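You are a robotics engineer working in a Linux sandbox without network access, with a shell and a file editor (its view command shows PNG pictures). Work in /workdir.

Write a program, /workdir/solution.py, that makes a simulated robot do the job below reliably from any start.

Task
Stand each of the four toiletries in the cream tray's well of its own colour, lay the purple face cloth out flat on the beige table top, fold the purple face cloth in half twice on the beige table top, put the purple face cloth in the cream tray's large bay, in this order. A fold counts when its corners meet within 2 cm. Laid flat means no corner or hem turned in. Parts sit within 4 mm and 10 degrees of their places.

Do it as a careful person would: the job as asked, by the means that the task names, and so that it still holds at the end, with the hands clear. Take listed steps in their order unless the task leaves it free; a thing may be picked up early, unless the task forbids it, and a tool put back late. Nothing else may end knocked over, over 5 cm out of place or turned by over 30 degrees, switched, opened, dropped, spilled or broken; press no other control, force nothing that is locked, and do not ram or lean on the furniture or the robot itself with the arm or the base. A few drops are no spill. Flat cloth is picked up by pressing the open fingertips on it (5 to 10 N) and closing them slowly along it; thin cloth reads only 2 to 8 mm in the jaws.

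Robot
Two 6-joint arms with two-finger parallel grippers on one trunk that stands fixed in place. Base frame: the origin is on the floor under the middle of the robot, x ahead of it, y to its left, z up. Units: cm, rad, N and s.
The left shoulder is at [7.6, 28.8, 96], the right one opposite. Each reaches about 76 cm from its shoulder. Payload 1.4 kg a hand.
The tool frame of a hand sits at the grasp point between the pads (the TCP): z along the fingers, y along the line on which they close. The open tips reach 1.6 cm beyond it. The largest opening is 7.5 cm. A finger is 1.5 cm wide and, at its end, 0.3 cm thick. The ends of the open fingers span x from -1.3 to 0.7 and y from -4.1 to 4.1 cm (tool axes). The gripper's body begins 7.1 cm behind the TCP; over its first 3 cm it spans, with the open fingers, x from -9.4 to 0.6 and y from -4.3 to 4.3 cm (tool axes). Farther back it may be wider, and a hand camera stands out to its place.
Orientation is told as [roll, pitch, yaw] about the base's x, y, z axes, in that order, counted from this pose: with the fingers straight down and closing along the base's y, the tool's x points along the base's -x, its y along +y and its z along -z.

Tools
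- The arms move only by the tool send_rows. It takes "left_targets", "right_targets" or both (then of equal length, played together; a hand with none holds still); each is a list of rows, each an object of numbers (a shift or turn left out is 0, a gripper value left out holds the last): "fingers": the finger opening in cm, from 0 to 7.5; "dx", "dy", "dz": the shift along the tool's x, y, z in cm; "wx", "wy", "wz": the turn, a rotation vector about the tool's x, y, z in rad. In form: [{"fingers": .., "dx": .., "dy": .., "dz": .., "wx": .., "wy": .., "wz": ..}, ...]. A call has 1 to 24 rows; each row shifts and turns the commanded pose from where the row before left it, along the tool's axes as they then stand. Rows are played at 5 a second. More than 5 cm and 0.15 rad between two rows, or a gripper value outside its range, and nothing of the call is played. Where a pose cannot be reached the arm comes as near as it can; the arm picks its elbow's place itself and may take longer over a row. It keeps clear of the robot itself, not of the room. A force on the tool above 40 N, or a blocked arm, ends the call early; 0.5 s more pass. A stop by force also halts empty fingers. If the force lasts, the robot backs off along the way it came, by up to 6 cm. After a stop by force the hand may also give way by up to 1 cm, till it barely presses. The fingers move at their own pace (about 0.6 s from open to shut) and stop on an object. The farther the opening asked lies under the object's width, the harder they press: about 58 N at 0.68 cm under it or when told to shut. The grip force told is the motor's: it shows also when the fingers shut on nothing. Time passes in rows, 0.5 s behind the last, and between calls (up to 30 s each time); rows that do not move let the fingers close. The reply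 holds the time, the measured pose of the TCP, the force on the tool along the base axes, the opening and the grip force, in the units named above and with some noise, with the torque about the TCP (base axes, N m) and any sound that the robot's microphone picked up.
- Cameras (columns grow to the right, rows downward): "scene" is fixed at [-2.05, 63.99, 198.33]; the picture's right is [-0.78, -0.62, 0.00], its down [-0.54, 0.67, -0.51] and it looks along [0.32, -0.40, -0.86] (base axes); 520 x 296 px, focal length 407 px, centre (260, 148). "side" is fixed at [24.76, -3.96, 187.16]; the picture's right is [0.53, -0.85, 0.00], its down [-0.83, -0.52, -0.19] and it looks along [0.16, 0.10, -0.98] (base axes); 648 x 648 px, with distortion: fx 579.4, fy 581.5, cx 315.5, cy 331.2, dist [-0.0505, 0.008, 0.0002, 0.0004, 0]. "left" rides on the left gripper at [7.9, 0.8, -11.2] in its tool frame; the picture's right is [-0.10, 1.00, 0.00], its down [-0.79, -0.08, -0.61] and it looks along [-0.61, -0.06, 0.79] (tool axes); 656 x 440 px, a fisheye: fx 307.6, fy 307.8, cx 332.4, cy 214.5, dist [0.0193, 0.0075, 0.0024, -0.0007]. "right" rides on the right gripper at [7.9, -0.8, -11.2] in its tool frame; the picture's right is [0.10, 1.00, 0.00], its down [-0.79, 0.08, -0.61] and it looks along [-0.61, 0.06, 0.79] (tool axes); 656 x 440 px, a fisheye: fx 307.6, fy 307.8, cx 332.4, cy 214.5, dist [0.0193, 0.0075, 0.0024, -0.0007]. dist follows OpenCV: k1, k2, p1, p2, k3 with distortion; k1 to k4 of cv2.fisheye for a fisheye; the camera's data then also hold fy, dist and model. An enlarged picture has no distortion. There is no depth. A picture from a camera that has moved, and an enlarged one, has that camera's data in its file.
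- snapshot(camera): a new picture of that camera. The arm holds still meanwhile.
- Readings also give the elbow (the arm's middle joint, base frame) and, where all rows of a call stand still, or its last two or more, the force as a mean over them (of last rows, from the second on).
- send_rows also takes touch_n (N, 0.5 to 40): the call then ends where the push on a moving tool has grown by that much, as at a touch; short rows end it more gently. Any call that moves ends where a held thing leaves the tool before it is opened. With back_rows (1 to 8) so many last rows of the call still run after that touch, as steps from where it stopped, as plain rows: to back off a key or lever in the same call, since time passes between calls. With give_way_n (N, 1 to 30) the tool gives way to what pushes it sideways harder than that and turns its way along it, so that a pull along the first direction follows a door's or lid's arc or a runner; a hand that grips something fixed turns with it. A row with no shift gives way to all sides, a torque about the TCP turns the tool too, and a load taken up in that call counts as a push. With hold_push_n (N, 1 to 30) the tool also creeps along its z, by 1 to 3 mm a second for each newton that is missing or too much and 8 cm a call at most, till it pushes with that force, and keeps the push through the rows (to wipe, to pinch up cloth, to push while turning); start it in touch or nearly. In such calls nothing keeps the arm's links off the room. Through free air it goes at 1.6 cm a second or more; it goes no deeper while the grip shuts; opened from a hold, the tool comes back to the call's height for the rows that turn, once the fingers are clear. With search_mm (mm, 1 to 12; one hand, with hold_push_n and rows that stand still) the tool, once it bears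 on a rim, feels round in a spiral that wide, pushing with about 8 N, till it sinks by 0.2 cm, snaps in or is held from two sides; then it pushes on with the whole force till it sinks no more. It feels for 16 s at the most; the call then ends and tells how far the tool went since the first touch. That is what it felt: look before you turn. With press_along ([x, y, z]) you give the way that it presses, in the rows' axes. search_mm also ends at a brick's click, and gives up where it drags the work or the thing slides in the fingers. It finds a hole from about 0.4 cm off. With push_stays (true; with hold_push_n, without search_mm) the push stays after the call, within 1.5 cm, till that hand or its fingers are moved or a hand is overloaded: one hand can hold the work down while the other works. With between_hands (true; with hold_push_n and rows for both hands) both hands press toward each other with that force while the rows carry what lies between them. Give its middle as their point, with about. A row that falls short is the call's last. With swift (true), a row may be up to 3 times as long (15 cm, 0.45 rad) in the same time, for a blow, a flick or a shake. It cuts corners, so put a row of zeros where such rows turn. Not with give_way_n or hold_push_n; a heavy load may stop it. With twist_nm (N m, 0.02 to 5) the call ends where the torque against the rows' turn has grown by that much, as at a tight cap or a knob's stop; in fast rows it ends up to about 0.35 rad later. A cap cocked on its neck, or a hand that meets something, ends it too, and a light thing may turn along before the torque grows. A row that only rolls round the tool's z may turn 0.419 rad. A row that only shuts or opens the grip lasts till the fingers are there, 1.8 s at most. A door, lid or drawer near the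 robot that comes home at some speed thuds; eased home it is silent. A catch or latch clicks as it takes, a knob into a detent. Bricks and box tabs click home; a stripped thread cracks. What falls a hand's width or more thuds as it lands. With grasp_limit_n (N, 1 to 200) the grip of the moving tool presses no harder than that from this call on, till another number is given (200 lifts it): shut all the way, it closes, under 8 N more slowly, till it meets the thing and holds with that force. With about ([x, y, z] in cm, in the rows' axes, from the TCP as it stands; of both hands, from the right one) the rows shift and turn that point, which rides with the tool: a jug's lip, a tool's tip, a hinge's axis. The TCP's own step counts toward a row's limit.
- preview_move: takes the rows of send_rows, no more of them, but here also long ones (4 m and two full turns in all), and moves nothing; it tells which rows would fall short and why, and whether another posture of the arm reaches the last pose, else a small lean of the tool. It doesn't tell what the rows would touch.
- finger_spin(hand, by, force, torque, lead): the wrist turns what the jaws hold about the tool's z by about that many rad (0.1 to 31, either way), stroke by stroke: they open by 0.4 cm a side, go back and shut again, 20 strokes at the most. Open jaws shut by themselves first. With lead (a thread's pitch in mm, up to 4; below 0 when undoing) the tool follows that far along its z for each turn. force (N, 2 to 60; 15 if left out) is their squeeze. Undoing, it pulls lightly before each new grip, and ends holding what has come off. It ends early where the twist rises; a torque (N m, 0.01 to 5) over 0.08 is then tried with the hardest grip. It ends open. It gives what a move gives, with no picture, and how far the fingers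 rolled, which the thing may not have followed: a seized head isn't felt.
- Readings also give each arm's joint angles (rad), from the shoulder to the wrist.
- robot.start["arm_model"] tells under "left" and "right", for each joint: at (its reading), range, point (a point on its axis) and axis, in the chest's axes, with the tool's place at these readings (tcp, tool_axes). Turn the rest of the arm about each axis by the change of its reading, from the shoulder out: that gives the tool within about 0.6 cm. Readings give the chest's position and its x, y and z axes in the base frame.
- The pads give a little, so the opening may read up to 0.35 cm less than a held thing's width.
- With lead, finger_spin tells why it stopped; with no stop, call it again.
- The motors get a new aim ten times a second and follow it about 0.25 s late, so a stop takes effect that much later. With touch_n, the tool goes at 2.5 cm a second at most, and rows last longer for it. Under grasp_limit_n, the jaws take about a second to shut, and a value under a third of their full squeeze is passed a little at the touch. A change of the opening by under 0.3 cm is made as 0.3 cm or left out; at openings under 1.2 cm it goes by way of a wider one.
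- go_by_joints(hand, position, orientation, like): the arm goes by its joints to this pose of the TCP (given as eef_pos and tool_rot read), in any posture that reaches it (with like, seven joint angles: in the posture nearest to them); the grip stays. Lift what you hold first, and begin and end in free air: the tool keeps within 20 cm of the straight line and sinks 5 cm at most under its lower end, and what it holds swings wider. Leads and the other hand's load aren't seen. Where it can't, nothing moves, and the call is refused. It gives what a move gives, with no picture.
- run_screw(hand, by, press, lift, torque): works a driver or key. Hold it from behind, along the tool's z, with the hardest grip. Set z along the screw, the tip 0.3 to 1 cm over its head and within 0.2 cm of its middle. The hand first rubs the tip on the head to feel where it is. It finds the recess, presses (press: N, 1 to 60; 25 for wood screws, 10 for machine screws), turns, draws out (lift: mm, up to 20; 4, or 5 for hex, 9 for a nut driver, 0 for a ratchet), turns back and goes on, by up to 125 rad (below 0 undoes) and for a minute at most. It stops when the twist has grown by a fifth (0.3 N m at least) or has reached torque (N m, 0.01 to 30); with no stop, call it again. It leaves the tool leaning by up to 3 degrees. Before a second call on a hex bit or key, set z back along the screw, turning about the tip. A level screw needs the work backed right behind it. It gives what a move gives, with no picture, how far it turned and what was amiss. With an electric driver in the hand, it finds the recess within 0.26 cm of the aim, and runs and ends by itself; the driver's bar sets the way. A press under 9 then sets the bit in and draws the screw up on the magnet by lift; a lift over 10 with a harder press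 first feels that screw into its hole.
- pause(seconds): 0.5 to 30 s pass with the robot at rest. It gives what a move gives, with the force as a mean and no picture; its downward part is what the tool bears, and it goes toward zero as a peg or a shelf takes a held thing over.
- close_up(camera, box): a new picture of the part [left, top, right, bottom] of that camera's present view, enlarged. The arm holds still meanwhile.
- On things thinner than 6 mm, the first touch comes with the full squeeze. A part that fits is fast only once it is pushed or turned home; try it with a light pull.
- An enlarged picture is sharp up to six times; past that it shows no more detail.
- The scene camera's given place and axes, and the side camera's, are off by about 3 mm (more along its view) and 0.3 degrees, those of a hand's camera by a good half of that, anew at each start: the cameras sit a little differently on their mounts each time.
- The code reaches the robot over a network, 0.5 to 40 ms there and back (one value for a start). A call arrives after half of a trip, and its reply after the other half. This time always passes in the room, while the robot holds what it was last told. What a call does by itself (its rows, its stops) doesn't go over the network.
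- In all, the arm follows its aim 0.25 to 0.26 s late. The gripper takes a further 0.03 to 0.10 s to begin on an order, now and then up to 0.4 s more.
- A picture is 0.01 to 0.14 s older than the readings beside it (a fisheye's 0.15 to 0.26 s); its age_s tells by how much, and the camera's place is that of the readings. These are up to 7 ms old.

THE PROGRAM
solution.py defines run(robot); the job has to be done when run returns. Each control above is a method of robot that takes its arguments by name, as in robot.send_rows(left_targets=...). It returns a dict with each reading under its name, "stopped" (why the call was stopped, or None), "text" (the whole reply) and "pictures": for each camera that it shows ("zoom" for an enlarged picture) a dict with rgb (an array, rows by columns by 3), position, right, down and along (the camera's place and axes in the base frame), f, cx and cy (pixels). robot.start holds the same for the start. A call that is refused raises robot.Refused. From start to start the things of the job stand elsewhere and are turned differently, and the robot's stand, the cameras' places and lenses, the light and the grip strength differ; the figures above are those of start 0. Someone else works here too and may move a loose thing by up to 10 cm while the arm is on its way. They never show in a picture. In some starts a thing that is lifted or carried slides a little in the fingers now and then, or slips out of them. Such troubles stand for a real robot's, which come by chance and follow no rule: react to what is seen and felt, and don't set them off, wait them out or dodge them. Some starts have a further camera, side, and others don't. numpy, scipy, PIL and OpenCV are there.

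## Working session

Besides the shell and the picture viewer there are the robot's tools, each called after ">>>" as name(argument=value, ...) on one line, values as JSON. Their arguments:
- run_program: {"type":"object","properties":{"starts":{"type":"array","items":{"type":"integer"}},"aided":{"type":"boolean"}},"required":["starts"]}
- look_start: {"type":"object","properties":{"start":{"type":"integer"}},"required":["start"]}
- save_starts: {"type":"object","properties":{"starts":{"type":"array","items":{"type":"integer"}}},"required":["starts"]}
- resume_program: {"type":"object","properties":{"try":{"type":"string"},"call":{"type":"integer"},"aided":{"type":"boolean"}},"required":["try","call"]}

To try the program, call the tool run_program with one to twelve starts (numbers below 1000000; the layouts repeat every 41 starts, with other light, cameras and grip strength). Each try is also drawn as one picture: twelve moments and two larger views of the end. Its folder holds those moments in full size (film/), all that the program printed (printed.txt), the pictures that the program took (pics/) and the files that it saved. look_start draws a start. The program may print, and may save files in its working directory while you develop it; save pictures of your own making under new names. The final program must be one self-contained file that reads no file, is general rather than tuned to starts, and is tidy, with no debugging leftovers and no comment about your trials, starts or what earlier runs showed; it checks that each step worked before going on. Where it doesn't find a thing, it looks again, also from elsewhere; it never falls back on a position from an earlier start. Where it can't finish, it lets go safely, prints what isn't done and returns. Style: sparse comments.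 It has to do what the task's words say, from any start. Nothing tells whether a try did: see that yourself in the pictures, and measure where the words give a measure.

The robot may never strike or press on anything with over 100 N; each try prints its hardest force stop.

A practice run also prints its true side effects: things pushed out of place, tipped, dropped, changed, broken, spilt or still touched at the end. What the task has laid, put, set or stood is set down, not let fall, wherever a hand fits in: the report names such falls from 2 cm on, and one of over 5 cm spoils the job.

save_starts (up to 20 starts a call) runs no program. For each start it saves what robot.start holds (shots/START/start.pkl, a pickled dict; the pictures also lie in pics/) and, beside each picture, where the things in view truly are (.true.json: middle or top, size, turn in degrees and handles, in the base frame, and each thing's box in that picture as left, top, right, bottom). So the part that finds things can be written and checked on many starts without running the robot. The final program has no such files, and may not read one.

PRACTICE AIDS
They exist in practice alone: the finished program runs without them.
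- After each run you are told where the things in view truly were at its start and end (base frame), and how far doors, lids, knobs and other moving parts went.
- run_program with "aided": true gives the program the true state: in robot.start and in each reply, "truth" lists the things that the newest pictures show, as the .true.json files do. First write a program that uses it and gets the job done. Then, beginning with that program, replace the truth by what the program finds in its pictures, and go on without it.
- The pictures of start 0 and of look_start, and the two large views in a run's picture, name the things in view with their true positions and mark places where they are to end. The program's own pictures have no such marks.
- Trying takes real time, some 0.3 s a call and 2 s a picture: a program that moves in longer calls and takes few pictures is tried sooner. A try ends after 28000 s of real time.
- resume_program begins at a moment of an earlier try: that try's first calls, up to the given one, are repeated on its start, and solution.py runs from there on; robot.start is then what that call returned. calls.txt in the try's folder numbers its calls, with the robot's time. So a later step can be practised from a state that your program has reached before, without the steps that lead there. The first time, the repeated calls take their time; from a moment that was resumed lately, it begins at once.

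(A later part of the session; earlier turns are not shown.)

```bash
cd /workdir; for d in runs/077_*; do echo "== $d"; grep -E "STACK|SCOOP|TOOK|HUNG" $d/log.txt | cut -c1-230; done
```

```text
== runs/077_start110
153.3  SCOOP [('r', 0.63, 2.9, 0, 0, [-1.0, -3.0, 9.0])] [[33.7, 5.4, 74.6], [36.0, -22.6, 75.8], [34.6, -22.5, 75.8], [32.9, 6.4, 75.1]]
161.3 STACK D spread 2.7 [[33.7, 5.4, 74.5], [32.6, 4.4, 76.1], [33.9, 6.8, 75.8], [32.9, 6.4, 74.9]]
176.1  SCOOP [('l', 0.8, 6.8, 46, 0, [-2.0, 2.0, 6.0])] [[37.0, 2.1, 75.3], [35.6, 2.5, 78.0], [37.0, 3.8, 77.7], [37.0, 2.3, 75.5]]
176.1  TOOK 0.8 [[0.5, 0.3, 0.6], [1.3, 0.2, 3.5], [-0.6, 0.3, 3.3], [0.4, 0.3, 0.8]] slid 1.4
179.6  HUNG 0.8 [[0.8, 0.3, 0.4], [1.5, 0.2, 3.4], [-0.4, 0.2, 3.1], [0.5, 0.3, 0.7]]
185.8 STACK A spread 2.9 [[36.5, 6.6, 74.5], [34.5, 5.5, 75.8], [36.3, 7.8, 76.3], [36.2, 7.6, 74.3]]
193.8  SCOOP [('l', 1.05, 6.0, 35, 0, [-4.0, 3.0, 9.0])] [[38.5, 3.8, 75.5], [36.0, 3.4, 78.8], [37.1, 4.9, 78.7], [38.7, 4.2, 75.6]]
193.8  TOOK 1.05 [[0.4, 0.3, 0.5], [2.7, -0.3, 3.9], [1.0, 0.3, 4.1], [0.1, 0.5, 0.7]] slid 0.0
197.3  HUNG 1.01 [[0.6, 0.3, 0.3], [2.9, -0.4, 3.7], [1.2, 0.3, 4.0], [0.2, 0.4, 0.4]]
203.4 STACK B spread 3.6 [[35.3, 7.1, 74.6], [32.4, 5.0, 76.3], [33.9, 7.2, 76.9], [34.2, 7.8, 74.3]]
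219.8  SCOOP [('l', 0.8, 6.1, -138, 0, [-2.0, 1.0, 5.0])] [[37.0, 4.6, 74.6], [33.3, 4.5, 77.2], [35.2, 6.0, 77.4], [36.6, 4.5, 75.0]]
219.8  TOOK 0.8 [[0.5, -0.3, -0.3], [-2.3, -0.1, 3.3], [0.1, 0.2, 3.3], [0.1, -0.1, 0.1]] slid 0.2
223.3  HUNG 0.8 [[0.2, -0.2, -0.3], [-2.7, 0.1, 3.3], [-0.2, 0.3, 3.2], [-0.1, -0.1, 0.1]]
229.3 STACK C spread 3.6 [[35.1, 7.9, 74.3], [32.7, 5.2, 76.4], [34.2, 7.5, 77.0], [35.7, 6.5, 75.1]]
243.2  SCOOP [('l', 1.23, 7.5, 48, 0, [-3.0, 2.0, 7.0])] [[39.3, 4.9, 75.0], [35.1, 3.5, 78.6], [36.3, 5.1, 78.8], [37.6, 4.0, 76.4]]
243.2  TOOK 1.23 [[-0.7, 0.6, 0.1], [3.2, 0.2, 4.3], [1.2, 0.2, 4.6], [1.1, 0.3, 1.6]] slid 1.1
246.7  HUNG 1.23 [[-0.6, 0.6, 0.0], [3.6, -0.2, 4.2], [1.4, 0.2, 4.4], [1.3, 0.3, 1.5]]
252.8 STACK E spread 4.6 [[36.3, 7.9, 74.3], [33.4, 4.3, 76.2], [34.6, 6.8, 76.8], [35.3, 7.3, 74.3]]
271.1  SCOOP [('l', 0.84, 8.2, -131, 0, [-1.0, 1.0, 4.0])] [[40.1, 3.9, 74.7], [36.6, 2.2, 77.5], [38.3, 3.6, 77.7], [39.5, 3.1, 75.2]]
271.1  TOOK 0.84 [[1.6, -0.7, -0.2], [-1.9, -0.2, 3.0], [0.2, 0.3, 2.9], [0.6, -0.3, 0.2]] slid 2.5
274.6  HUNG 0.84 [[1.3, -0.7, -0.4], [-2.4, -0.0, 3.0], [-0.1, 0.2, 2.8], [0.3, -0.2, 0.1]]
280.9 STACK None spread 5.4 [[39.3, 6.7, 75.3], [34.3, 4.7, 76.3], [35.7, 7.3, 77.1], [36.4, 8.0, 74.3]]
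== runs/077_start115
== runs/077_start156
101.2  SCOOP [('r', 0.42, 2.8, 0, 0, [-1.0, -3.0, 8.0])] [[36.1, 19.0, 74.4], [37.6, -9.7, 74.5], [37.0, -9.2, 76.3], [35.4, 19.3, 75.1]]
112.2 STACK D spread 2.2 [[36.2, 19.2, 74.4], [35.2, 17.3, 76.3], [35.7, 19.4, 75.7], [35.5, 19.5, 75.1]]
132.1  SCOOP [('l', 0.86, 7.2, 45, 0, [-2.0, 2.0, 6.0])] [[40.2, 15.1, 75.2], [38.8, 14.9, 77.8], [39.5, 15.9, 77.3], [39.7, 15.1, 76.0]]
132.1  TOOK 0.86 [[0.1, 0.3, 0.5], [1.2, -0.1, 3.2], [0.0, 0.3, 2.8], [0.4, 0.3, 1.4]] slid 2.2
135.6  HUNG 0.84 [[0.3, 0.3, 0.3], [1.3, -0.1, 3.0], [0.1, 0.3, 2.7], [0.6, 0.3, 1.2]]
142.2 STACK A spread 2.5 [[36.2, 6.8, 74.7], [34.1, 5.4, 76.5], [35.1, 7.3, 75.8], [35.4, 6.9, 75.1]]
152.1  SCOOP [('l', 0.9, 6.0, 37, 0, [-2.0, 2.0, 6.0])] [[38.2, 3.7, 76.2], [36.4, 3.1, 79.2], [37.1, 4.4, 78.7], [37.3, 3.7, 77.1]]
152.1  TOOK 0.9 [[0.4, 0.4, 1.2], [2.2, -0.5, 4.1], [0.9, 0.3, 4.0], [1.1, 0.4, 2.2]] slid 0.3
155.6  HUNG 0.88 [[0.7, 0.3, 1.0], [2.6, -0.5, 3.9], [1.2, 0.3, 3.9], [1.4, 0.4, 2.1]]
161.6 STACK B spread 2.6 [[34.4, 7.4, 74.7], [32.2, 6.0, 75.8], [33.3, 7.9, 75.8], [33.5, 7.7, 75.2]]
171.6  SCOOP [('l', 1.14, 6.1, 39, 0, [-2.0, 3.0, 7.0])] [[36.3, 5.0, 76.1], [33.7, 4.3, 79.2], [34.0, 6.0, 78.3], [33.9, 5.3, 77.4]]
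171.6  TOOK 1.14 [[0.4, 0.4, 1.8], [2.8, -1.0, 4.7], [1.5, 0.4, 4.9], [2.0, 0.7, 3.9]] slid -0.1
175.7  HUNG 1.0 [[0.6, 0.4, 1.6], [3.3, -0.9, 4.4], [1.9, 0.4, 4.7], [2.4, 0.5, 3.8]]
181.7 STACK C spread 2.9 [[33.3, 8.8, 74.9], [31.3, 6.7, 76.2], [32.3, 8.7, 75.8], [32.3, 9.0, 75.2]]
189.9  SCOOP [('l', 1.06, 7.6, 44, 0, [-2.0, 2.0, 6.0])] [[36.6, 4.9, 76.3], [35.1, 3.3, 79.5], [34.5, 5.4, 79.0], [34.4, 5.1, 78.1]]
189.9  TOOK 1.06 [[0.5, 0.4, 1.5], [2.7, -1.6, 4.0], [1.7, 0.2, 4.8], [1.9, 0.7, 4.0]] slid 1.4
193.5  HUNG 1.04 [[0.8, 0.4, 1.4], [3.3, -1.3, 3.8], [2.1, 0.2, 4.5], [2.4, 0.6, 3.8]]
199.5 STACK E spread 3.2 [[34.2, 8.1, 75.5], [32.3, 5.5, 76.7], [33.1, 7.6, 76.6], [33.0, 8.0, 76.0]]
207.0  SCOOP [('l', 1.3, 8.9, 48, 0, [-2.0, 2.0, 8.0])] [[38.4, 4.1, 77.2], [36.8, 2.2, 79.8], [36.5, 4.3, 79.5], [35.9, 4.5, 78.8]]
207.0  TOOK 1.3 [[0.3, 0.5, 2.5], [2.8, -1.2, 4.4], [1.4, 0.2, 5.2], [1.7, 1.1, 5.1]] slid 2.8
210.5  HUNG 1.24 [[0.7, 0.6, 2.3], [3.3, -1.0, 4.1], [1.8, 0.2, 5.0], [2.0, 1.0, 4.8]]
216.8 STACK D spread 3.4 [[33.2, 8.5, 74.6], [32.4, 5.2, 76.4], [32.5, 7.6, 75.9], [32.3, 8.3, 75.4]]
229.7  SCOOP [('l', 1.02, 7.8, -125, 0, [-3.0, 2.0, 8.0])] [[38.1, 4.1, 75.6], [35.9, 2.5, 78.6], [36.8, 3.7, 77.3], [37.4, 3.8, 76.3]]
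229.7  TOOK 1.02 [[0.7, -0.3, 0.7], [-1.8, 0.3, 3.8], [-0.3, -0.3, 2.6], [0.1, -0.3, 1.5]] slid 1.9
233.5  HUNG 1.0 [[0.4, -0.3, 0.6], [-2.2, 0.2, 3.8], [-0.6, -0.3, 2.5], [-0.2, -0.4, 1.5]]
239.7 STACK A spread 3.6 [[36.5, 8.3, 75.4], [33.7, 6.1, 76.6], [34.0, 8.3, 75.7], [34.6, 9.1, 74.7]]
247.8  SCOOP [('l', 1.16, 6.1, -123, 0, [-2.0, 2.0, 6.0])] [[38.3, 6.9, 76.2], [35.8, 4.4, 78.9], [36.6, 5.6, 77.4], [37.7, 6.1, 75.9]]
247.8  TOOK 1.16 [[1.6, -0.3, 1.1], [-1.8, 0.3, 3.9], [-0.4, -0.4, 2.6], [0.6, -0.5, 0.9]] slid 0.0
251.6  HUNG 1.16 [[1.2, -0.4, 1.0], [-2.2, 0.2, 3.8], [-0.9, -0.5, 2.5], [0.2, -0.5, 0.8]]
258.1 STACK B spread 4.3 [[36.6, 9.2, 75.0], [33.4, 6.3, 76.6], [33.7, 8.4, 75.7], [33.9, 9.3, 74.7]]
267.8  SCOOP [('l', 1.12, 6.4, -121, 0, [-2.0, 1.0, 6.0])] [[38.3, 7.8, 75.3], [34.8, 5.5, 77.9], [36.5, 6.2, 75.8], [37.3, 6.6, 75.4]]
267.8  TOOK 1.12 [[1.6, -0.3, 0.5], [-2.2, 0.3, 3.6], [-0.7, -0.5, 1.4], [0.1, -0.4, 0.8]] slid 0.3
271.6  HUNG 1.08 [[1.2, -0.4, 0.3], [-2.5, 0.2, 3.4], [-1.1, -0.4, 1.3], [-0.4, -0.5, 0.6]]
277.6 STACK None spread 4.7 [[37.3, 8.8, 74.3], [34.1, 5.4, 76.2], [34.5, 7.4, 75.0], [34.1, 8.3, 74.5]]
== runs/077_start47
146.9  SCOOP [('r', 0.48, 2.7, 2, 0, [-1.0, -3.0, 10.0])] [[35.9, -13.1, 76.7], [34.7, -12.7, 77.9], [32.2, 13.3, 74.3], [38.9, 10.6, 74.3]]
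155.4 STACK B spread 7.2 [[34.5, 11.2, 77.4], [34.3, 13.8, 76.4], [32.2, 13.4, 74.3], [38.8, 10.6, 74.3]]
155.4 STACK C spread 7.2 [[34.5, 11.2, 77.4], [34.3, 13.8, 76.4], [32.2, 13.4, 74.3], [38.8, 10.6, 74.3]]
155.4 STACK E spread 7.2 [[34.5, 11.2, 77.4], [34.3, 13.8, 76.4], [32.2, 13.4, 74.3], [38.8, 10.6, 74.3]]
155.4 STACK D spread 7.2 [[34.5, 11.2, 77.4], [34.3, 13.8, 76.4], [32.2, 13.4, 74.3], [38.8, 10.6, 74.3]]
155.4 STACK A spread 7.2 [[34.5, 11.2, 77.4], [34.3, 13.8, 76.4], [32.2, 13.4, 74.3], [38.8, 10.6, 74.3]]
155.4 STACK B spread 7.2 [[34.5, 11.2, 77.4], [34.3, 13.8, 76.4], [32.2, 13.4, 74.3], [38.8, 10.6, 74.3]]
155.4 STACK C spread 7.2 [[34.5, 11.2, 77.4], [34.3, 13.8, 76.4], [32.2, 13.4, 74.3], [38.8, 10.6, 74.3]]
155.4 STACK E spread 7.2 [[34.5, 11.2, 77.4], [34.3, 13.8, 76.4], [32.2, 13.4, 74.3], [38.8, 10.6, 74.3]]
155.4 STACK D spread 7.2 [[34.5, 11.2, 77.4], [34.3, 13.8, 76.4], [32.2, 13.4, 74.3], [38.8, 10.6, 74.3]]
155.4 STACK None spread 7.2 [[34.5, 11.2, 77.4], [34.3, 13.8, 76.4], [32.2, 13.4, 74.3], [38.8, 10.6, 74.3]]
== runs/077_start52
145.7  SCOOP [('r', 0.63, 2.7, 1, 0, [-0.0, -3.0, 9.0])] [[36.2, -13.9, 75.3], [33.9, -13.1, 75.1], [32.7, 15.0, 74.8], [32.9, 14.4, 74.3]]
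153.6 STACK A spread 3.8 [[34.8, 11.9, 78.2], [32.6, 13.4, 76.6], [32.7, 15.1, 74.8], [32.8, 14.5, 74.3]]
175.4  SCOOP [('l', 0.67, 6.4, 46, 0, [-0.0, 0.0, 2.0])] [[37.1, 10.6, 75.4], [36.4, 11.1, 76.7], [37.1, 11.5, 75.9], [36.8, 11.1, 74.9]]
177.7 STACK B spread 2.5 [[36.5, 11.0, 76.3], [35.2, 12.0, 76.4], [35.5, 13.3, 75.2], [35.5, 12.4, 74.6]]
186.6  SCOOP [('l', 2.45, 3.0, 41, 0, [-0.0, 1.0, -1.0])] [[36.2, 11.0, 75.8], [35.0, 11.8, 76.2], [35.8, 12.5, 75.6], [35.8, 11.7, 74.8]]
188.8 STACK C spread 2.3 [[36.1, 10.9, 76.3], [34.8, 11.8, 76.3], [35.1, 13.0, 75.2], [35.3, 12.2, 74.6]]
196.8  SCOOP [('l', 0.82, 7.0, 43, 0, [-2.0, 2.0, 7.0])] [[38.1, 8.8, 77.1], [37.3, 9.2, 77.9], [39.0, 9.0, 75.5], [38.8, 8.5, 75.2]]
196.8  TOOK 0.82 [[1.1, -0.1, 2.7], [1.4, 0.1, 3.8], [0.2, 0.5, 1.1], [0.7, 0.5, 0.8]] slid 1.1
200.4  HUNG 0.82 [[1.2, -0.2, 2.5], [1.6, 0.0, 3.7], [0.4, 0.3, 1.0], [0.9, 0.4, 0.7]]
206.4 STACK E spread 2.6 [[35.1, 6.2, 77.2], [33.8, 6.8, 76.8], [33.5, 8.3, 74.4], [32.6, 6.9, 74.3]]
218.4  SCOOP [('l', 0.87, 8.0, 47, 0, [-3.0, 2.0, 3.0])] [[38.3, 3.6, 76.5], [37.3, 3.8, 77.3], [38.9, 3.6, 75.0], [37.7, 2.8, 75.4]]
218.4  TOOK 0.87 [[0.3, -0.1, 1.8], [0.8, 0.1, 3.0], [-0.1, 0.4, 0.3], [1.3, 0.5, 0.9]] slid 2.8
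221.9  HUNG 0.86 [[0.6, -0.2, 1.7], [1.2, 0.0, 2.9], [0.3, 0.4, 0.2], [1.7, 0.4, 0.7]]
227.9 STACK D spread 3.0 [[34.6, 7.0, 76.5], [33.3, 7.4, 76.2], [32.6, 9.3, 74.3], [31.8, 7.0, 74.6]]
235.2  SCOOP [('l', 0.7, 7.3, 49, 0, [-2.0, 3.0, 7.0])] [[37.3, 4.3, 75.2], [36.8, 4.2, 75.6], [37.3, 4.8, 74.9], [35.5, 4.0, 75.4]]
235.2  TOOK 0.7 [[0.4, 0.0, 0.3], [0.8, 0.1, 0.8], [-0.0, 0.4, 0.2], [1.8, 1.0, 1.0]] slid 2.4
238.7  HUNG 0.68 [[0.5, -0.0, 0.1], [1.0, 0.1, 0.7], [0.2, 0.4, -0.0], [2.0, 0.8, 0.5]]
244.7 STACK A spread 4.2 [[35.6, 5.0, 76.9], [34.4, 5.2, 76.5], [33.7, 7.4, 74.5], [31.4, 4.8, 74.3]]
266.0  SCOOP [('l', 0.47, 5.4, -126, 0, [-1.0, 1.0, 3.0])] [[36.9, 4.4, 75.0], [36.1, 4.0, 75.0], [36.5, 4.7, 74.8], [34.3, 3.0, 75.3]]
266.0  TOOK 0.47 [[0.9, 0.4, -0.0], [0.1, -0.0, 0.2], [0.9, -0.2, 0.0], [-1.8, -0.7, 0.8]] slid 0.7
269.8  HUNG 0.47 [[-1.2, -15.1, -18.3], [-0.2, -0.0, 0.1], [0.6, -0.2, -0.0], [-3.6, -20.8, -15.1]]
276.0 STACK None spread 10.4 [[37.6, -1.7, 74.3], [39.0, 5.1, 77.3], [38.1, 7.4, 75.4], [31.0, -0.2, 74.3]]
== runs/077_start69
144.4  SCOOP [('r', 0.62, 2.6, -1, 0, [-1.0, -3.0, 9.0])] [[33.9, 5.7, 74.3], [35.6, -22.8, 74.9], [34.9, -22.1, 76.5], [33.4, 6.5, 74.7]]
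156.6 STACK E spread 1.9 [[34.0, 6.0, 74.3], [34.1, 5.0, 76.5], [34.2, 5.9, 75.8], [33.4, 6.8, 74.7]]
174.0  SCOOP [('l', 0.89, 8.0, 42, 0, [-2.0, 2.0, 4.0])] [[38.6, 1.0, 74.7], [37.2, 2.1, 77.8], [37.4, 2.6, 77.5], [38.5, 1.3, 75.1]]
174.0  TOOK 0.89 [[0.6, 0.4, -0.0], [0.9, -0.1, 3.5], [0.4, 0.2, 3.4], [0.5, 0.4, 0.5]] slid 2.2
177.6  HUNG 0.86 [[0.7, 0.3, -0.1], [1.0, -0.2, 3.3], [0.5, 0.1, 3.4], [0.6, 0.4, 0.4]]
183.7 STACK D spread 2.1 [[34.8, 7.1, 74.3], [34.8, 5.8, 76.4], [35.0, 6.8, 75.8], [34.8, 7.9, 74.8]]
191.5  SCOOP [('l', 1.0, 7.2, 39, 0, [-2.0, 2.0, 6.0])] [[38.6, 2.7, 74.9], [37.2, 3.3, 78.7], [37.3, 4.0, 78.3], [38.7, 3.3, 75.4]]
191.5  TOOK 1.0 [[1.0, 0.4, -0.1], [1.7, -0.2, 3.9], [1.2, 0.4, 3.8], [0.5, 0.5, 0.6]] slid 1.0
195.1  HUNG 1.0 [[1.2, 0.5, -0.3], [1.9, -0.2, 3.8], [1.4, 0.5, 3.6], [0.7, 0.5, 0.3]]
201.0 STACK A spread 3.0 [[32.9, 7.3, 74.3], [33.6, 5.8, 76.2], [33.7, 6.8, 75.7], [32.8, 8.7, 74.4]]
219.2  SCOOP [('l', 0.84, 5.4, -137, 0, [-2.0, 2.0, 6.0])] [[35.7, 4.6, 74.9], [35.4, 4.7, 76.5], [35.7, 5.1, 76.3], [36.1, 5.2, 74.9]]
219.2  TOOK 0.84 [[-0.3, -0.2, 0.1], [-0.4, 0.3, 1.6], [0.1, 0.1, 1.5], [0.4, -0.3, 0.1]] slid 0.6
222.7  HUNG 0.84 [[-0.6, -0.2, 0.0], [-0.7, 0.3, 1.6], [-0.2, 0.1, 1.4], [0.1, -0.3, 0.1]]
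228.7 STACK B spread 2.7 [[34.3, 8.2, 76.0], [35.2, 6.6, 77.6], [35.3, 7.5, 77.2], [34.1, 9.1, 76.4]]
237.6  SCOOP [('l', 3.05, 3.0, -141, 0, [-0.0, -0.0, 0.0])] [[34.6, 8.5, 75.0], [34.6, 7.5, 77.1], [34.8, 8.2, 76.9], [34.5, 8.8, 75.4]]
240.0 STACK C spread 2.5 [[33.8, 10.0, 74.3], [34.4, 8.1, 76.9], [34.7, 9.0, 76.4], [33.5, 10.4, 74.7]]
250.6  SCOOP [('l', 1.0, 7.1, -142, 0, [-2.0, 2.0, 6.0])] [[37.8, 5.7, 75.0], [36.8, 6.4, 77.7], [37.1, 6.9, 77.5], [37.6, 6.0, 75.4]]
250.6  TOOK 1.0 [[0.2, -0.3, 0.0], [-0.1, 0.3, 2.9], [0.4, 0.0, 2.9], [0.3, -0.4, 0.6]] slid 0.9
254.2  HUNG 0.97 [[-0.2, -0.3, 0.0], [-0.4, 0.4, 2.7], [0.1, 0.1, 2.8], [-0.1, -0.3, 0.5]]
260.3 STACK E spread 2.1 [[35.6, 8.1, 74.3], [35.4, 6.4, 76.5], [35.9, 7.2, 76.1], [35.2, 8.5, 74.6]]
273.2  SCOOP [('l', 1.05, 8.1, 29, 0, [-3.0, 3.0, 7.0])] [[39.7, 2.2, 74.9], [37.7, 2.8, 78.6], [37.7, 3.6, 78.0], [39.4, 2.5, 75.4]]
273.2  TOOK 1.05 [[0.8, 0.4, -0.1], [2.2, -0.8, 3.7], [1.8, 0.1, 3.7], [0.9, 0.4, 0.5]] slid 1.8
276.8  HUNG 1.03 [[1.1, 0.3, -0.2], [2.5, -0.9, 3.5], [2.1, 0.1, 3.5], [1.2, 0.3, 0.4]]
282.9 STACK None spread 2.5 [[34.1, 7.6, 74.3], [33.6, 5.2, 76.9], [34.1, 6.4, 76.4], [33.4, 7.4, 74.4]]
== runs/077_start70
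134.6  SCOOP [('l', 0.7, 2.0, -2, 10, [0.0, -3.0, 7.0])] [[35.5, -1.3, 76.3], [34.4, -1.4, 76.5], [32.9, 27.3, 74.4], [35.0, 27.0, 74.3]]
142.8 STACK C spread 2.8 [[33.4, 24.8, 76.2], [33.3, 26.6, 76.6], [32.9, 27.4, 74.3], [35.0, 27.1, 74.3]]
154.1  SCOOP [('l', 0.9, 6.8, 45, 0, [-1.0, 2.0, 5.0])] [[35.3, 22.9, 77.6], [35.6, 24.0, 78.5], [37.3, 23.1, 74.8], [38.2, 23.9, 74.7]]
154.1  TOOK 0.9 [[1.8, -0.3, 3.3], [0.8, -0.4, 4.4], [0.2, 0.2, 0.3], [-1.0, 0.2, 0.2]] slid 0.6
157.8  HUNG 0.84 [[1.7, -0.3, 3.3], [0.7, -0.3, 4.4], [0.2, 0.3, 0.2], [-1.0, 0.4, 0.2]]
165.2 STACK E spread 2.8 [[33.7, 5.7, 77.1], [34.1, 7.9, 77.1], [33.6, 7.9, 74.3], [36.0, 7.3, 74.3]]
176.7  SCOOP [('l', 0.9, 8.0, 49, 0, [-2.0, 2.0, 4.0])] [[36.6, 3.5, 78.2], [37.3, 4.9, 79.0], [39.2, 3.5, 74.9], [39.4, 4.8, 74.3]]
176.7  TOOK 0.9 [[1.6, -0.1, 3.9], [0.1, -0.3, 4.8], [-0.1, 0.4, 0.1], [-1.2, 1.3, 0.0]] slid 1.5
180.4  HUNG 0.9 [[1.9, -0.2, 3.8], [0.4, -0.4, 4.8], [0.1, 0.3, 0.1], [-0.9, 1.3, -0.1]]
186.4 STACK D spread 3.6 [[35.0, 6.1, 76.4], [35.4, 8.2, 76.0], [35.3, 8.6, 74.3], [38.0, 8.0, 74.3]]
196.6  SCOOP [('l', 0.78, 7.2, 42, 0, [-0.0, 2.0, 6.0])] [[38.1, 3.9, 77.6], [38.9, 5.1, 78.2], [39.6, 4.1, 74.9], [39.6, 7.1, 74.3]]
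196.6  TOOK 0.78 [[1.4, -0.2, 2.9], [-0.0, -0.2, 3.6], [0.1, 0.2, 0.1], [-1.9, 2.5, 0.6]] slid 1.6
200.4  HUNG 0.78 [[1.7, -0.2, 2.8], [0.2, -0.1, 3.5], [0.3, 0.3, 0.1], [0.2, 18.6, -15.9]]
206.4 STACK A spread 2.7 [[34.1, 5.9, 78.6], [34.8, 7.8, 78.1], [33.3, 7.6, 75.2], [35.9, 6.9, 74.3]]
213.7  SCOOP [('l', 1.1, 6.5, 41, 0, [-2.0, 2.0, 9.0])] [[36.6, 3.9, 79.0], [37.3, 5.1, 79.7], [36.8, 4.0, 77.2], [38.5, 4.1, 75.2]]
213.7  TOOK 1.1 [[0.5, -0.6, 4.1], [-0.8, -0.5, 4.9], [0.3, 0.3, 2.5], [-1.1, 0.4, 0.3]] slid 0.6
217.4  HUNG 1.07 [[0.5, -0.4, 4.0], [-0.7, -0.3, 4.8], [0.4, 0.5, 2.4], [-1.1, 0.5, 0.1]]
223.4 STACK B spread 3.3 [[33.8, 6.9, 79.0], [34.5, 9.0, 79.1], [33.1, 9.3, 76.5], [35.8, 7.4, 75.8]]
234.4  SCOOP [('l', 1.13, 6.3, 43, 0, [-1.0, 1.0, 4.0])] [[35.3, 6.2, 78.0], [36.1, 7.9, 78.5], [35.8, 7.2, 77.0], [37.1, 6.4, 75.6]]
234.4  TOOK 1.13 [[0.9, -0.6, 3.5], [-0.8, -0.5, 4.4], [-0.1, 0.4, 3.1], [-0.5, 0.4, 1.1]] slid 0.0
238.1  HUNG 1.04 [[1.1, -0.5, 3.4], [-0.6, -0.5, 4.3], [0.1, 0.4, 3.0], [-0.3, 0.3, 1.0]]
244.1 STACK C spread 3.1 [[34.2, 5.9, 78.4], [34.7, 8.6, 78.3], [33.2, 8.8, 76.1], [35.4, 7.2, 74.6]]
252.0  SCOOP [('l', 1.07, 7.7, 45, 0, [-1.0, 2.0, 8.0])] [[36.9, 4.0, 78.2], [37.9, 6.0, 78.9], [37.7, 5.1, 77.1], [39.0, 4.4, 74.8]]
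252.0  TOOK 1.07 [[1.0, -0.6, 3.3], [-1.1, -0.5, 4.3], [-0.3, 0.2, 2.6], [-0.7, 0.5, -0.1]] slid 1.4
255.7  HUNG 1.04 [[1.2, -0.4, 3.2], [-1.0, -0.4, 4.1], [-0.2, 0.4, 2.5], [-0.7, 0.5, -0.2]]
261.7 STACK E spread 2.7 [[35.5, 6.0, 77.9], [35.7, 8.6, 76.8], [34.5, 8.0, 74.6], [36.6, 6.3, 74.3]]
271.8  SCOOP [('l', 0.99, 8.7, 46, 0, [-1.0, 1.0, 6.0])] [[38.8, 2.9, 78.5], [39.6, 5.0, 79.2], [40.3, 2.6, 75.7], [39.4, 4.6, 75.4]]
271.8  TOOK 0.99 [[0.8, -0.5, 3.4], [-1.3, -0.3, 4.5], [-0.1, 0.3, 0.4], [-0.9, 2.0, 1.5]] slid 2.3
275.5  HUNG 0.93 [[0.9, -0.4, 3.3], [-1.1, -0.1, 4.4], [0.0, 0.3, 0.5], [0.4, 18.0, -14.5]]
281.7 STACK None spread 2.8 [[34.8, 5.6, 77.4], [35.1, 8.4, 76.7], [34.7, 7.9, 74.4], [36.9, 6.7, 74.3]]
== runs/077_start72
138.8  SCOOP [('l', 0.42, 2.0, -1, 25, [-1.0, -3.0, 7.0])] [[32.0, 20.7, 74.4], [33.9, -8.4, 74.4], [32.7, -7.6, 75.7], [31.6, 21.7, 74.9]]
151.9 STACK B spread 3.6 [[32.0, 20.6, 74.3], [29.5, 18.7, 76.4], [30.8, 20.4, 75.7], [31.6, 21.6, 74.9]]
162.0  SCOOP [('l', 4.47, 1.3, 47, 0, [-1.0, 2.0, 4.0])] [[31.0, 21.4, 74.3], [28.4, 19.5, 76.4], [29.8, 21.2, 75.6], [30.6, 22.4, 75.0]]
164.2 STACK C spread 3.7 [[31.0, 21.4, 74.3], [28.3, 19.5, 76.3], [29.7, 21.3, 75.6], [30.6, 22.4, 74.9]]
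174.5  SCOOP [('l', 2.08, 4.0, 47, 0, [0.0, 1.0, 1.0])] [[31.7, 20.5, 74.7], [28.0, 20.1, 77.7], [30.1, 20.9, 77.1], [31.8, 21.3, 75.6]]
176.8 STACK E spread 3.9 [[31.2, 21.1, 74.3], [27.7, 19.8, 76.3], [29.5, 21.4, 75.6], [30.8, 22.2, 75.0]]
186.0  SCOOP [('l', 3.74, 3.6, 48, 0, [-2.0, 0.0, 0.0])] [[30.7, 21.2, 74.3], [27.4, 19.8, 76.3], [29.4, 21.1, 75.6], [30.6, 22.0, 75.1]]
188.4 STACK D spread 3.8 [[30.7, 21.2, 74.3], [27.4, 19.8, 76.2], [29.1, 21.4, 75.6], [30.3, 22.3, 75.0]]
199.4  SCOOP [('l', 0.68, 6.9, 49, 0, [-3.0, 2.0, 9.0])] [[33.6, 18.4, 74.8], [30.5, 17.1, 78.1], [32.3, 18.2, 76.8], [33.6, 19.0, 75.8]]
199.4  TOOK 0.68 [[-0.7, 0.3, 0.3], [2.3, 0.2, 3.9], [0.3, 0.2, 2.4], [-1.2, 0.2, 1.4]] slid 1.7
203.0  HUNG 0.61 [[-0.7, 0.5, 0.1], [2.5, -0.3, 3.7], [0.4, 0.2, 2.3], [-1.2, 0.2, 1.2]]
209.8 STACK A spread 4.4 [[38.6, 6.5, 75.0], [34.3, 5.5, 74.7], [36.1, 7.2, 75.0], [37.9, 7.8, 75.7]]
222.2  SCOOP [('l', 0.89, 6.3, 40, 0, [-1.0, 2.0, 7.0])] [[39.9, 4.5, 75.4], [35.4, 3.4, 78.1], [38.4, 4.0, 76.3], [39.7, 5.1, 76.5]]
222.2  TOOK 0.89 [[-0.3, 0.3, 0.3], [3.9, 0.8, 3.7], [1.2, 0.4, 1.4], [-0.5, 0.3, 1.6]] slid 0.6
225.9  HUNG 0.85 [[0.0, 0.4, 0.1], [4.4, -0.5, 3.5], [1.5, 0.5, 1.2], [-0.2, 0.4, 1.4]]
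231.9 STACK B spread 5.1 [[37.7, 6.0, 75.0], [32.9, 4.3, 74.6], [34.9, 5.8, 74.6], [36.8, 6.8, 75.7]]
241.0  SCOOP [('l', 2.21, 4.0, 44, 0, [0.0, 1.0, -1.0])] [[37.8, 6.3, 74.3], [32.3, 4.9, 76.8], [35.7, 4.3, 74.6], [37.0, 6.3, 75.1]]
243.2 STACK C spread 5.8 [[37.7, 6.6, 74.4], [32.2, 4.9, 74.7], [34.5, 6.0, 74.3], [36.6, 7.2, 74.9]]
251.8  SCOOP [('l', 0.75, 7.2, 43, 0, [-2.0, 2.0, 4.0])] [[38.3, 5.4, 74.4], [35.7, 3.0, 74.9], [37.6, 2.0, 74.9], [38.7, 4.0, 75.8]]
251.8  TOOK 0.75 [[-2.4, 2.3, 0.9], [1.2, 2.0, 1.4], [0.5, 0.4, 0.2], [-1.7, 0.4, 1.3]] slid 1.0
255.6  HUNG 0.73 [[7.2, 17.3, -15.9], [1.5, 2.0, 1.3], [0.7, 0.4, 0.0], [-1.4, 0.3, 1.1]]
261.8 STACK E spread 11.2 [[32.3, -2.2, 74.6], [32.9, 4.7, 74.3], [34.9, 6.4, 74.3], [37.6, 7.7, 74.9]]
261.8 STACK D spread 11.2 [[32.3, -2.2, 74.6], [32.9, 4.7, 74.3], [34.9, 6.4, 74.3], [37.6, 7.7, 74.9]]
261.8 STACK None spread 11.2 [[32.3, -2.2, 74.6], [32.9, 4.7, 74.3], [34.9, 6.4, 74.3], [37.6, 7.7, 74.9]]
== runs/077_start74
101.7  SCOOP [('r', 0.65, 2.5, -1, 0, [-1.0, -3.0, 8.0])] [[35.9, 19.0, 74.4], [36.8, -9.4, 75.5], [35.5, -8.1, 77.1], [35.5, 19.7, 75.4]]
112.1 STACK C spread 1.8 [[36.8, 20.4, 74.3], [36.7, 19.4, 76.3], [36.7, 21.2, 75.5], [36.4, 21.2, 75.0]]
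129.3  SCOOP [('l', 0.81, 6.5, 38, 0, [-3.0, 2.0, 7.0])] [[40.0, 16.5, 74.9], [38.6, 17.8, 78.2], [40.0, 17.4, 75.9], [39.9, 17.0, 75.3]]
129.3  TOOK 0.81 [[0.7, 0.2, 0.2], [1.1, -0.2, 4.0], [0.2, 0.2, 1.5], [0.5, 0.3, 0.8]] slid 0.6
132.8  HUNG 0.81 [[0.8, 0.1, 0.1], [1.3, -0.3, 3.8], [0.4, 0.2, 1.4], [0.7, 0.2, 0.7]]
139.6 STACK E spread 1.8 [[35.4, 6.6, 74.3], [33.8, 6.3, 76.3], [34.6, 7.9, 75.1], [34.7, 7.4, 74.4]]
147.1  SCOOP [('l', 0.86, 7.9, 33, 0, [-2.0, 3.0, 6.0])] [[38.2, 1.8, 74.9], [36.4, 2.7, 77.9], [38.0, 2.3, 75.5], [38.0, 1.8, 75.0]]
147.1  TOOK 0.86 [[0.8, 0.4, 0.2], [1.9, -0.1, 3.7], [0.7, 0.4, 1.0], [1.0, 0.4, 0.4]] slid 2.7
150.8  HUNG 0.81 [[1.0, 0.2, 0.1], [2.2, -0.3, 3.3], [1.1, 0.2, 1.0], [1.1, 0.2, 0.2]]
156.8 STACK D spread 2.0 [[34.9, 6.2, 74.3], [33.4, 5.3, 76.4], [34.7, 6.8, 75.5], [34.6, 6.9, 74.5]]
166.2  SCOOP [('l', 0.89, 7.2, 31, 0, [-2.0, 3.0, 5.0])] [[37.5, 1.8, 75.9], [35.9, 2.2, 78.7], [37.4, 2.3, 76.5], [37.7, 1.9, 75.4]]
166.2  TOOK 0.89 [[0.6, 0.3, 0.9], [1.8, 0.0, 4.0], [0.5, 0.4, 1.7], [0.4, 0.5, 0.5]] slid 1.6
170.0  HUNG 0.89 [[1.2, 0.2, 0.6], [2.3, 0.1, 3.8], [1.0, 0.3, 1.4], [0.9, 0.4, 0.2]]
176.2 STACK A spread 2.5 [[35.0, 6.5, 74.3], [32.6, 5.9, 76.2], [33.6, 7.2, 74.9], [33.9, 7.7, 74.3]]
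183.7  SCOOP [('l', 0.89, 5.8, 33, 0, [-2.0, 3.0, 8.0])] [[36.7, 3.5, 75.5], [34.8, 3.4, 79.1], [35.6, 3.8, 76.0], [36.9, 3.4, 74.9]]
183.7  TOOK 0.89 [[0.9, 0.3, 0.7], [2.6, -0.6, 4.3], [1.7, 0.8, 1.6], [0.8, 0.4, 0.1]] slid 0.3
187.5  HUNG 0.89 [[1.3, 0.1, 0.5], [3.3, -0.5, 4.1], [2.0, 0.7, 1.4], [1.2, 0.3, -0.1]]
193.5 STACK B spread 2.4 [[34.5, 6.5, 74.3], [32.2, 6.0, 76.0], [33.4, 7.4, 74.9], [33.8, 7.7, 74.3]]
204.8  SCOOP [('l', 0.89, 5.9, 39, 0, [-2.0, 2.0, 2.0])] [[36.6, 3.9, 75.3], [33.8, 4.3, 79.0], [35.8, 4.0, 75.4], [36.8, 3.8, 74.8]]
204.8  TOOK 0.89 [[0.7, 0.3, 0.7], [2.6, -0.8, 4.7], [1.2, 0.7, 1.1], [0.6, 0.5, 0.2]] slid 0.4
208.5  HUNG 0.86 [[1.1, 0.1, 0.4], [3.3, -0.7, 4.4], [1.7, 0.4, 0.9], [1.0, 0.3, -0.2]]
214.5 STACK C spread 2.5 [[35.1, 5.7, 74.3], [33.3, 5.3, 76.1], [34.7, 6.5, 75.2], [35.0, 7.1, 74.3]]
223.3  SCOOP [('l', 0.97, 7.5, 40, 0, [-1.0, 2.0, 5.0])] [[38.0, 1.7, 74.8], [36.4, 2.8, 79.7], [38.3, 2.6, 76.0], [39.2, 2.4, 75.2]]
223.3  TOOK 0.97 [[1.7, 0.9, -0.0], [2.3, -0.6, 5.0], [0.9, 0.6, 1.2], [0.4, 0.5, 0.2]] slid 1.3
227.0  HUNG 0.97 [[2.1, 0.7, -0.4], [2.7, -0.5, 4.6], [1.2, 0.4, 0.9], [0.7, 0.4, -0.2]]
233.2 STACK E spread 3.6 [[35.0, 6.3, 74.3], [32.7, 5.7, 76.7], [34.4, 7.0, 75.7], [36.3, 5.8, 74.8]]
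243.7  SCOOP [('l', 0.89, 8.3, 40, 0, [-1.0, 1.0, 4.0])] [[38.6, 2.0, 75.5], [36.3, 2.7, 79.4], [38.1, 2.7, 76.4], [39.0, 2.4, 75.5]]
243.7  TOOK 0.89 [[0.8, 0.4, 0.5], [2.1, -0.4, 4.8], [0.8, 0.5, 1.7], [0.3, 0.4, 0.5]] slid 2.1
247.5  HUNG 0.86 [[1.2, 0.3, 0.2], [2.7, -0.4, 4.5], [1.0, 0.3, 1.7], [0.6, 0.3, 0.3]]
253.6 STACK D spread 2.9 [[35.4, 6.4, 74.3], [33.1, 5.3, 76.0], [34.4, 6.8, 75.0], [34.8, 7.6, 74.3]]
261.3  SCOOP [('l', 0.92, 7.8, 42, 0, [-2.0, 2.0, 7.0])] [[38.7, 2.5, 75.7], [37.3, 2.2, 79.4], [37.9, 2.9, 76.6], [39.2, 2.8, 75.2]]
261.3  TOOK 0.92 [[0.9, 0.3, 0.6], [2.2, -0.8, 4.2], [1.3, 0.6, 1.8], [0.4, 0.4, 0.1]] slid 1.6
265.0  HUNG 0.92 [[1.3, 0.3, 0.4], [2.7, -0.7, 4.0], [1.5, 0.5, 1.6], [0.7, 0.4, -0.1]]
271.0 STACK None spread 2.9 [[34.3, 7.5, 74.3], [32.0, 6.2, 75.7], [33.2, 7.7, 74.8], [33.7, 8.6, 74.3]]
== runs/077_start88
177.6  SCOOP [('r', 0.64, 2.8, -1, 0, [-0.0, -3.0, 9.0])] [[34.2, -15.2, 75.1], [35.6, -14.5, 75.5], [34.1, 14.0, 74.7], [34.0, 13.5, 74.3]]
185.7 STACK E spread 2.2 [[34.5, 12.4, 76.7], [36.0, 14.0, 76.2], [34.1, 14.1, 74.7], [34.0, 13.6, 74.3]]
204.9  SCOOP [('l', 0.48, 8.0, 40, 0, [-1.0, 1.0, 3.0])] [[38.1, 9.2, 76.2], [39.2, 9.7, 75.9], [38.7, 9.0, 75.4], [38.4, 8.5, 74.7]]
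204.9  TOOK 0.48 [[0.7, 0.1, 1.6], [-0.5, 0.0, 1.2], [0.3, 0.1, 0.7], [0.9, 0.4, -0.0]] slid 3.7
208.6  HUNG 0.45 [[0.9, 0.0, 1.5], [-0.4, -0.1, 1.1], [0.5, 0.1, 0.5], [3.7, 18.8, -15.9]]
214.7 STACK D spread 3.2 [[36.3, 4.9, 77.4], [38.1, 5.9, 76.4], [36.6, 5.3, 75.3], [35.1, 4.7, 75.2]]
224.5  SCOOP [('l', 0.83, 7.5, 44, 0, [-2.0, 2.0, 7.0])] [[38.7, 1.7, 78.1], [40.2, 2.9, 77.5], [40.1, 1.7, 75.8], [38.9, 1.1, 76.5]]
224.5  TOOK 0.83 [[0.2, 0.2, 3.1], [-1.7, 0.3, 2.5], [-0.8, 0.4, 0.6], [0.4, 0.4, 1.4]] slid 1.9
228.0  HUNG 0.77 [[0.5, 0.2, 3.0], [-1.5, 0.2, 2.4], [-0.6, 0.4, 0.5], [0.8, 0.4, 1.2]]
234.2 STACK A spread 3.8 [[34.5, 7.7, 78.3], [36.5, 9.2, 76.8], [34.9, 7.9, 75.7], [33.2, 7.3, 76.1]]
244.2  SCOOP [('l', 0.8, 6.2, 52, 0, [-3.0, 2.0, 7.0])] [[36.2, 5.9, 77.7], [37.5, 7.4, 77.0], [37.3, 6.5, 76.1], [35.7, 4.8, 76.4]]
244.2  TOOK 0.8 [[0.5, 0.0, 2.8], [-1.5, 0.3, 2.1], [-0.6, 0.3, 1.2], [1.7, 0.4, 1.5]] slid 0.4
247.7  HUNG 0.77 [[0.6, 0.0, 2.7], [-1.3, 0.2, 2.0], [-0.5, 0.4, 1.0], [1.9, 0.3, 1.2]]
254.3 STACK B spread 4.5 [[35.2, 6.7, 77.3], [37.5, 8.4, 76.6], [36.0, 7.1, 75.9], [33.8, 5.8, 75.8]]
269.7  SCOOP [('l', 3.14, 1.8, -120, 0, [-2.0, -1.0, 2.0])] [[35.3, 6.9, 75.8], [37.5, 8.5, 76.1], [35.9, 7.3, 75.2], [33.2, 5.8, 74.6]]
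272.0 STACK None spread 5.1 [[35.0, 6.8, 76.8], [37.5, 8.6, 76.2], [35.9, 7.3, 75.3], [33.2, 5.8, 74.6]]
```

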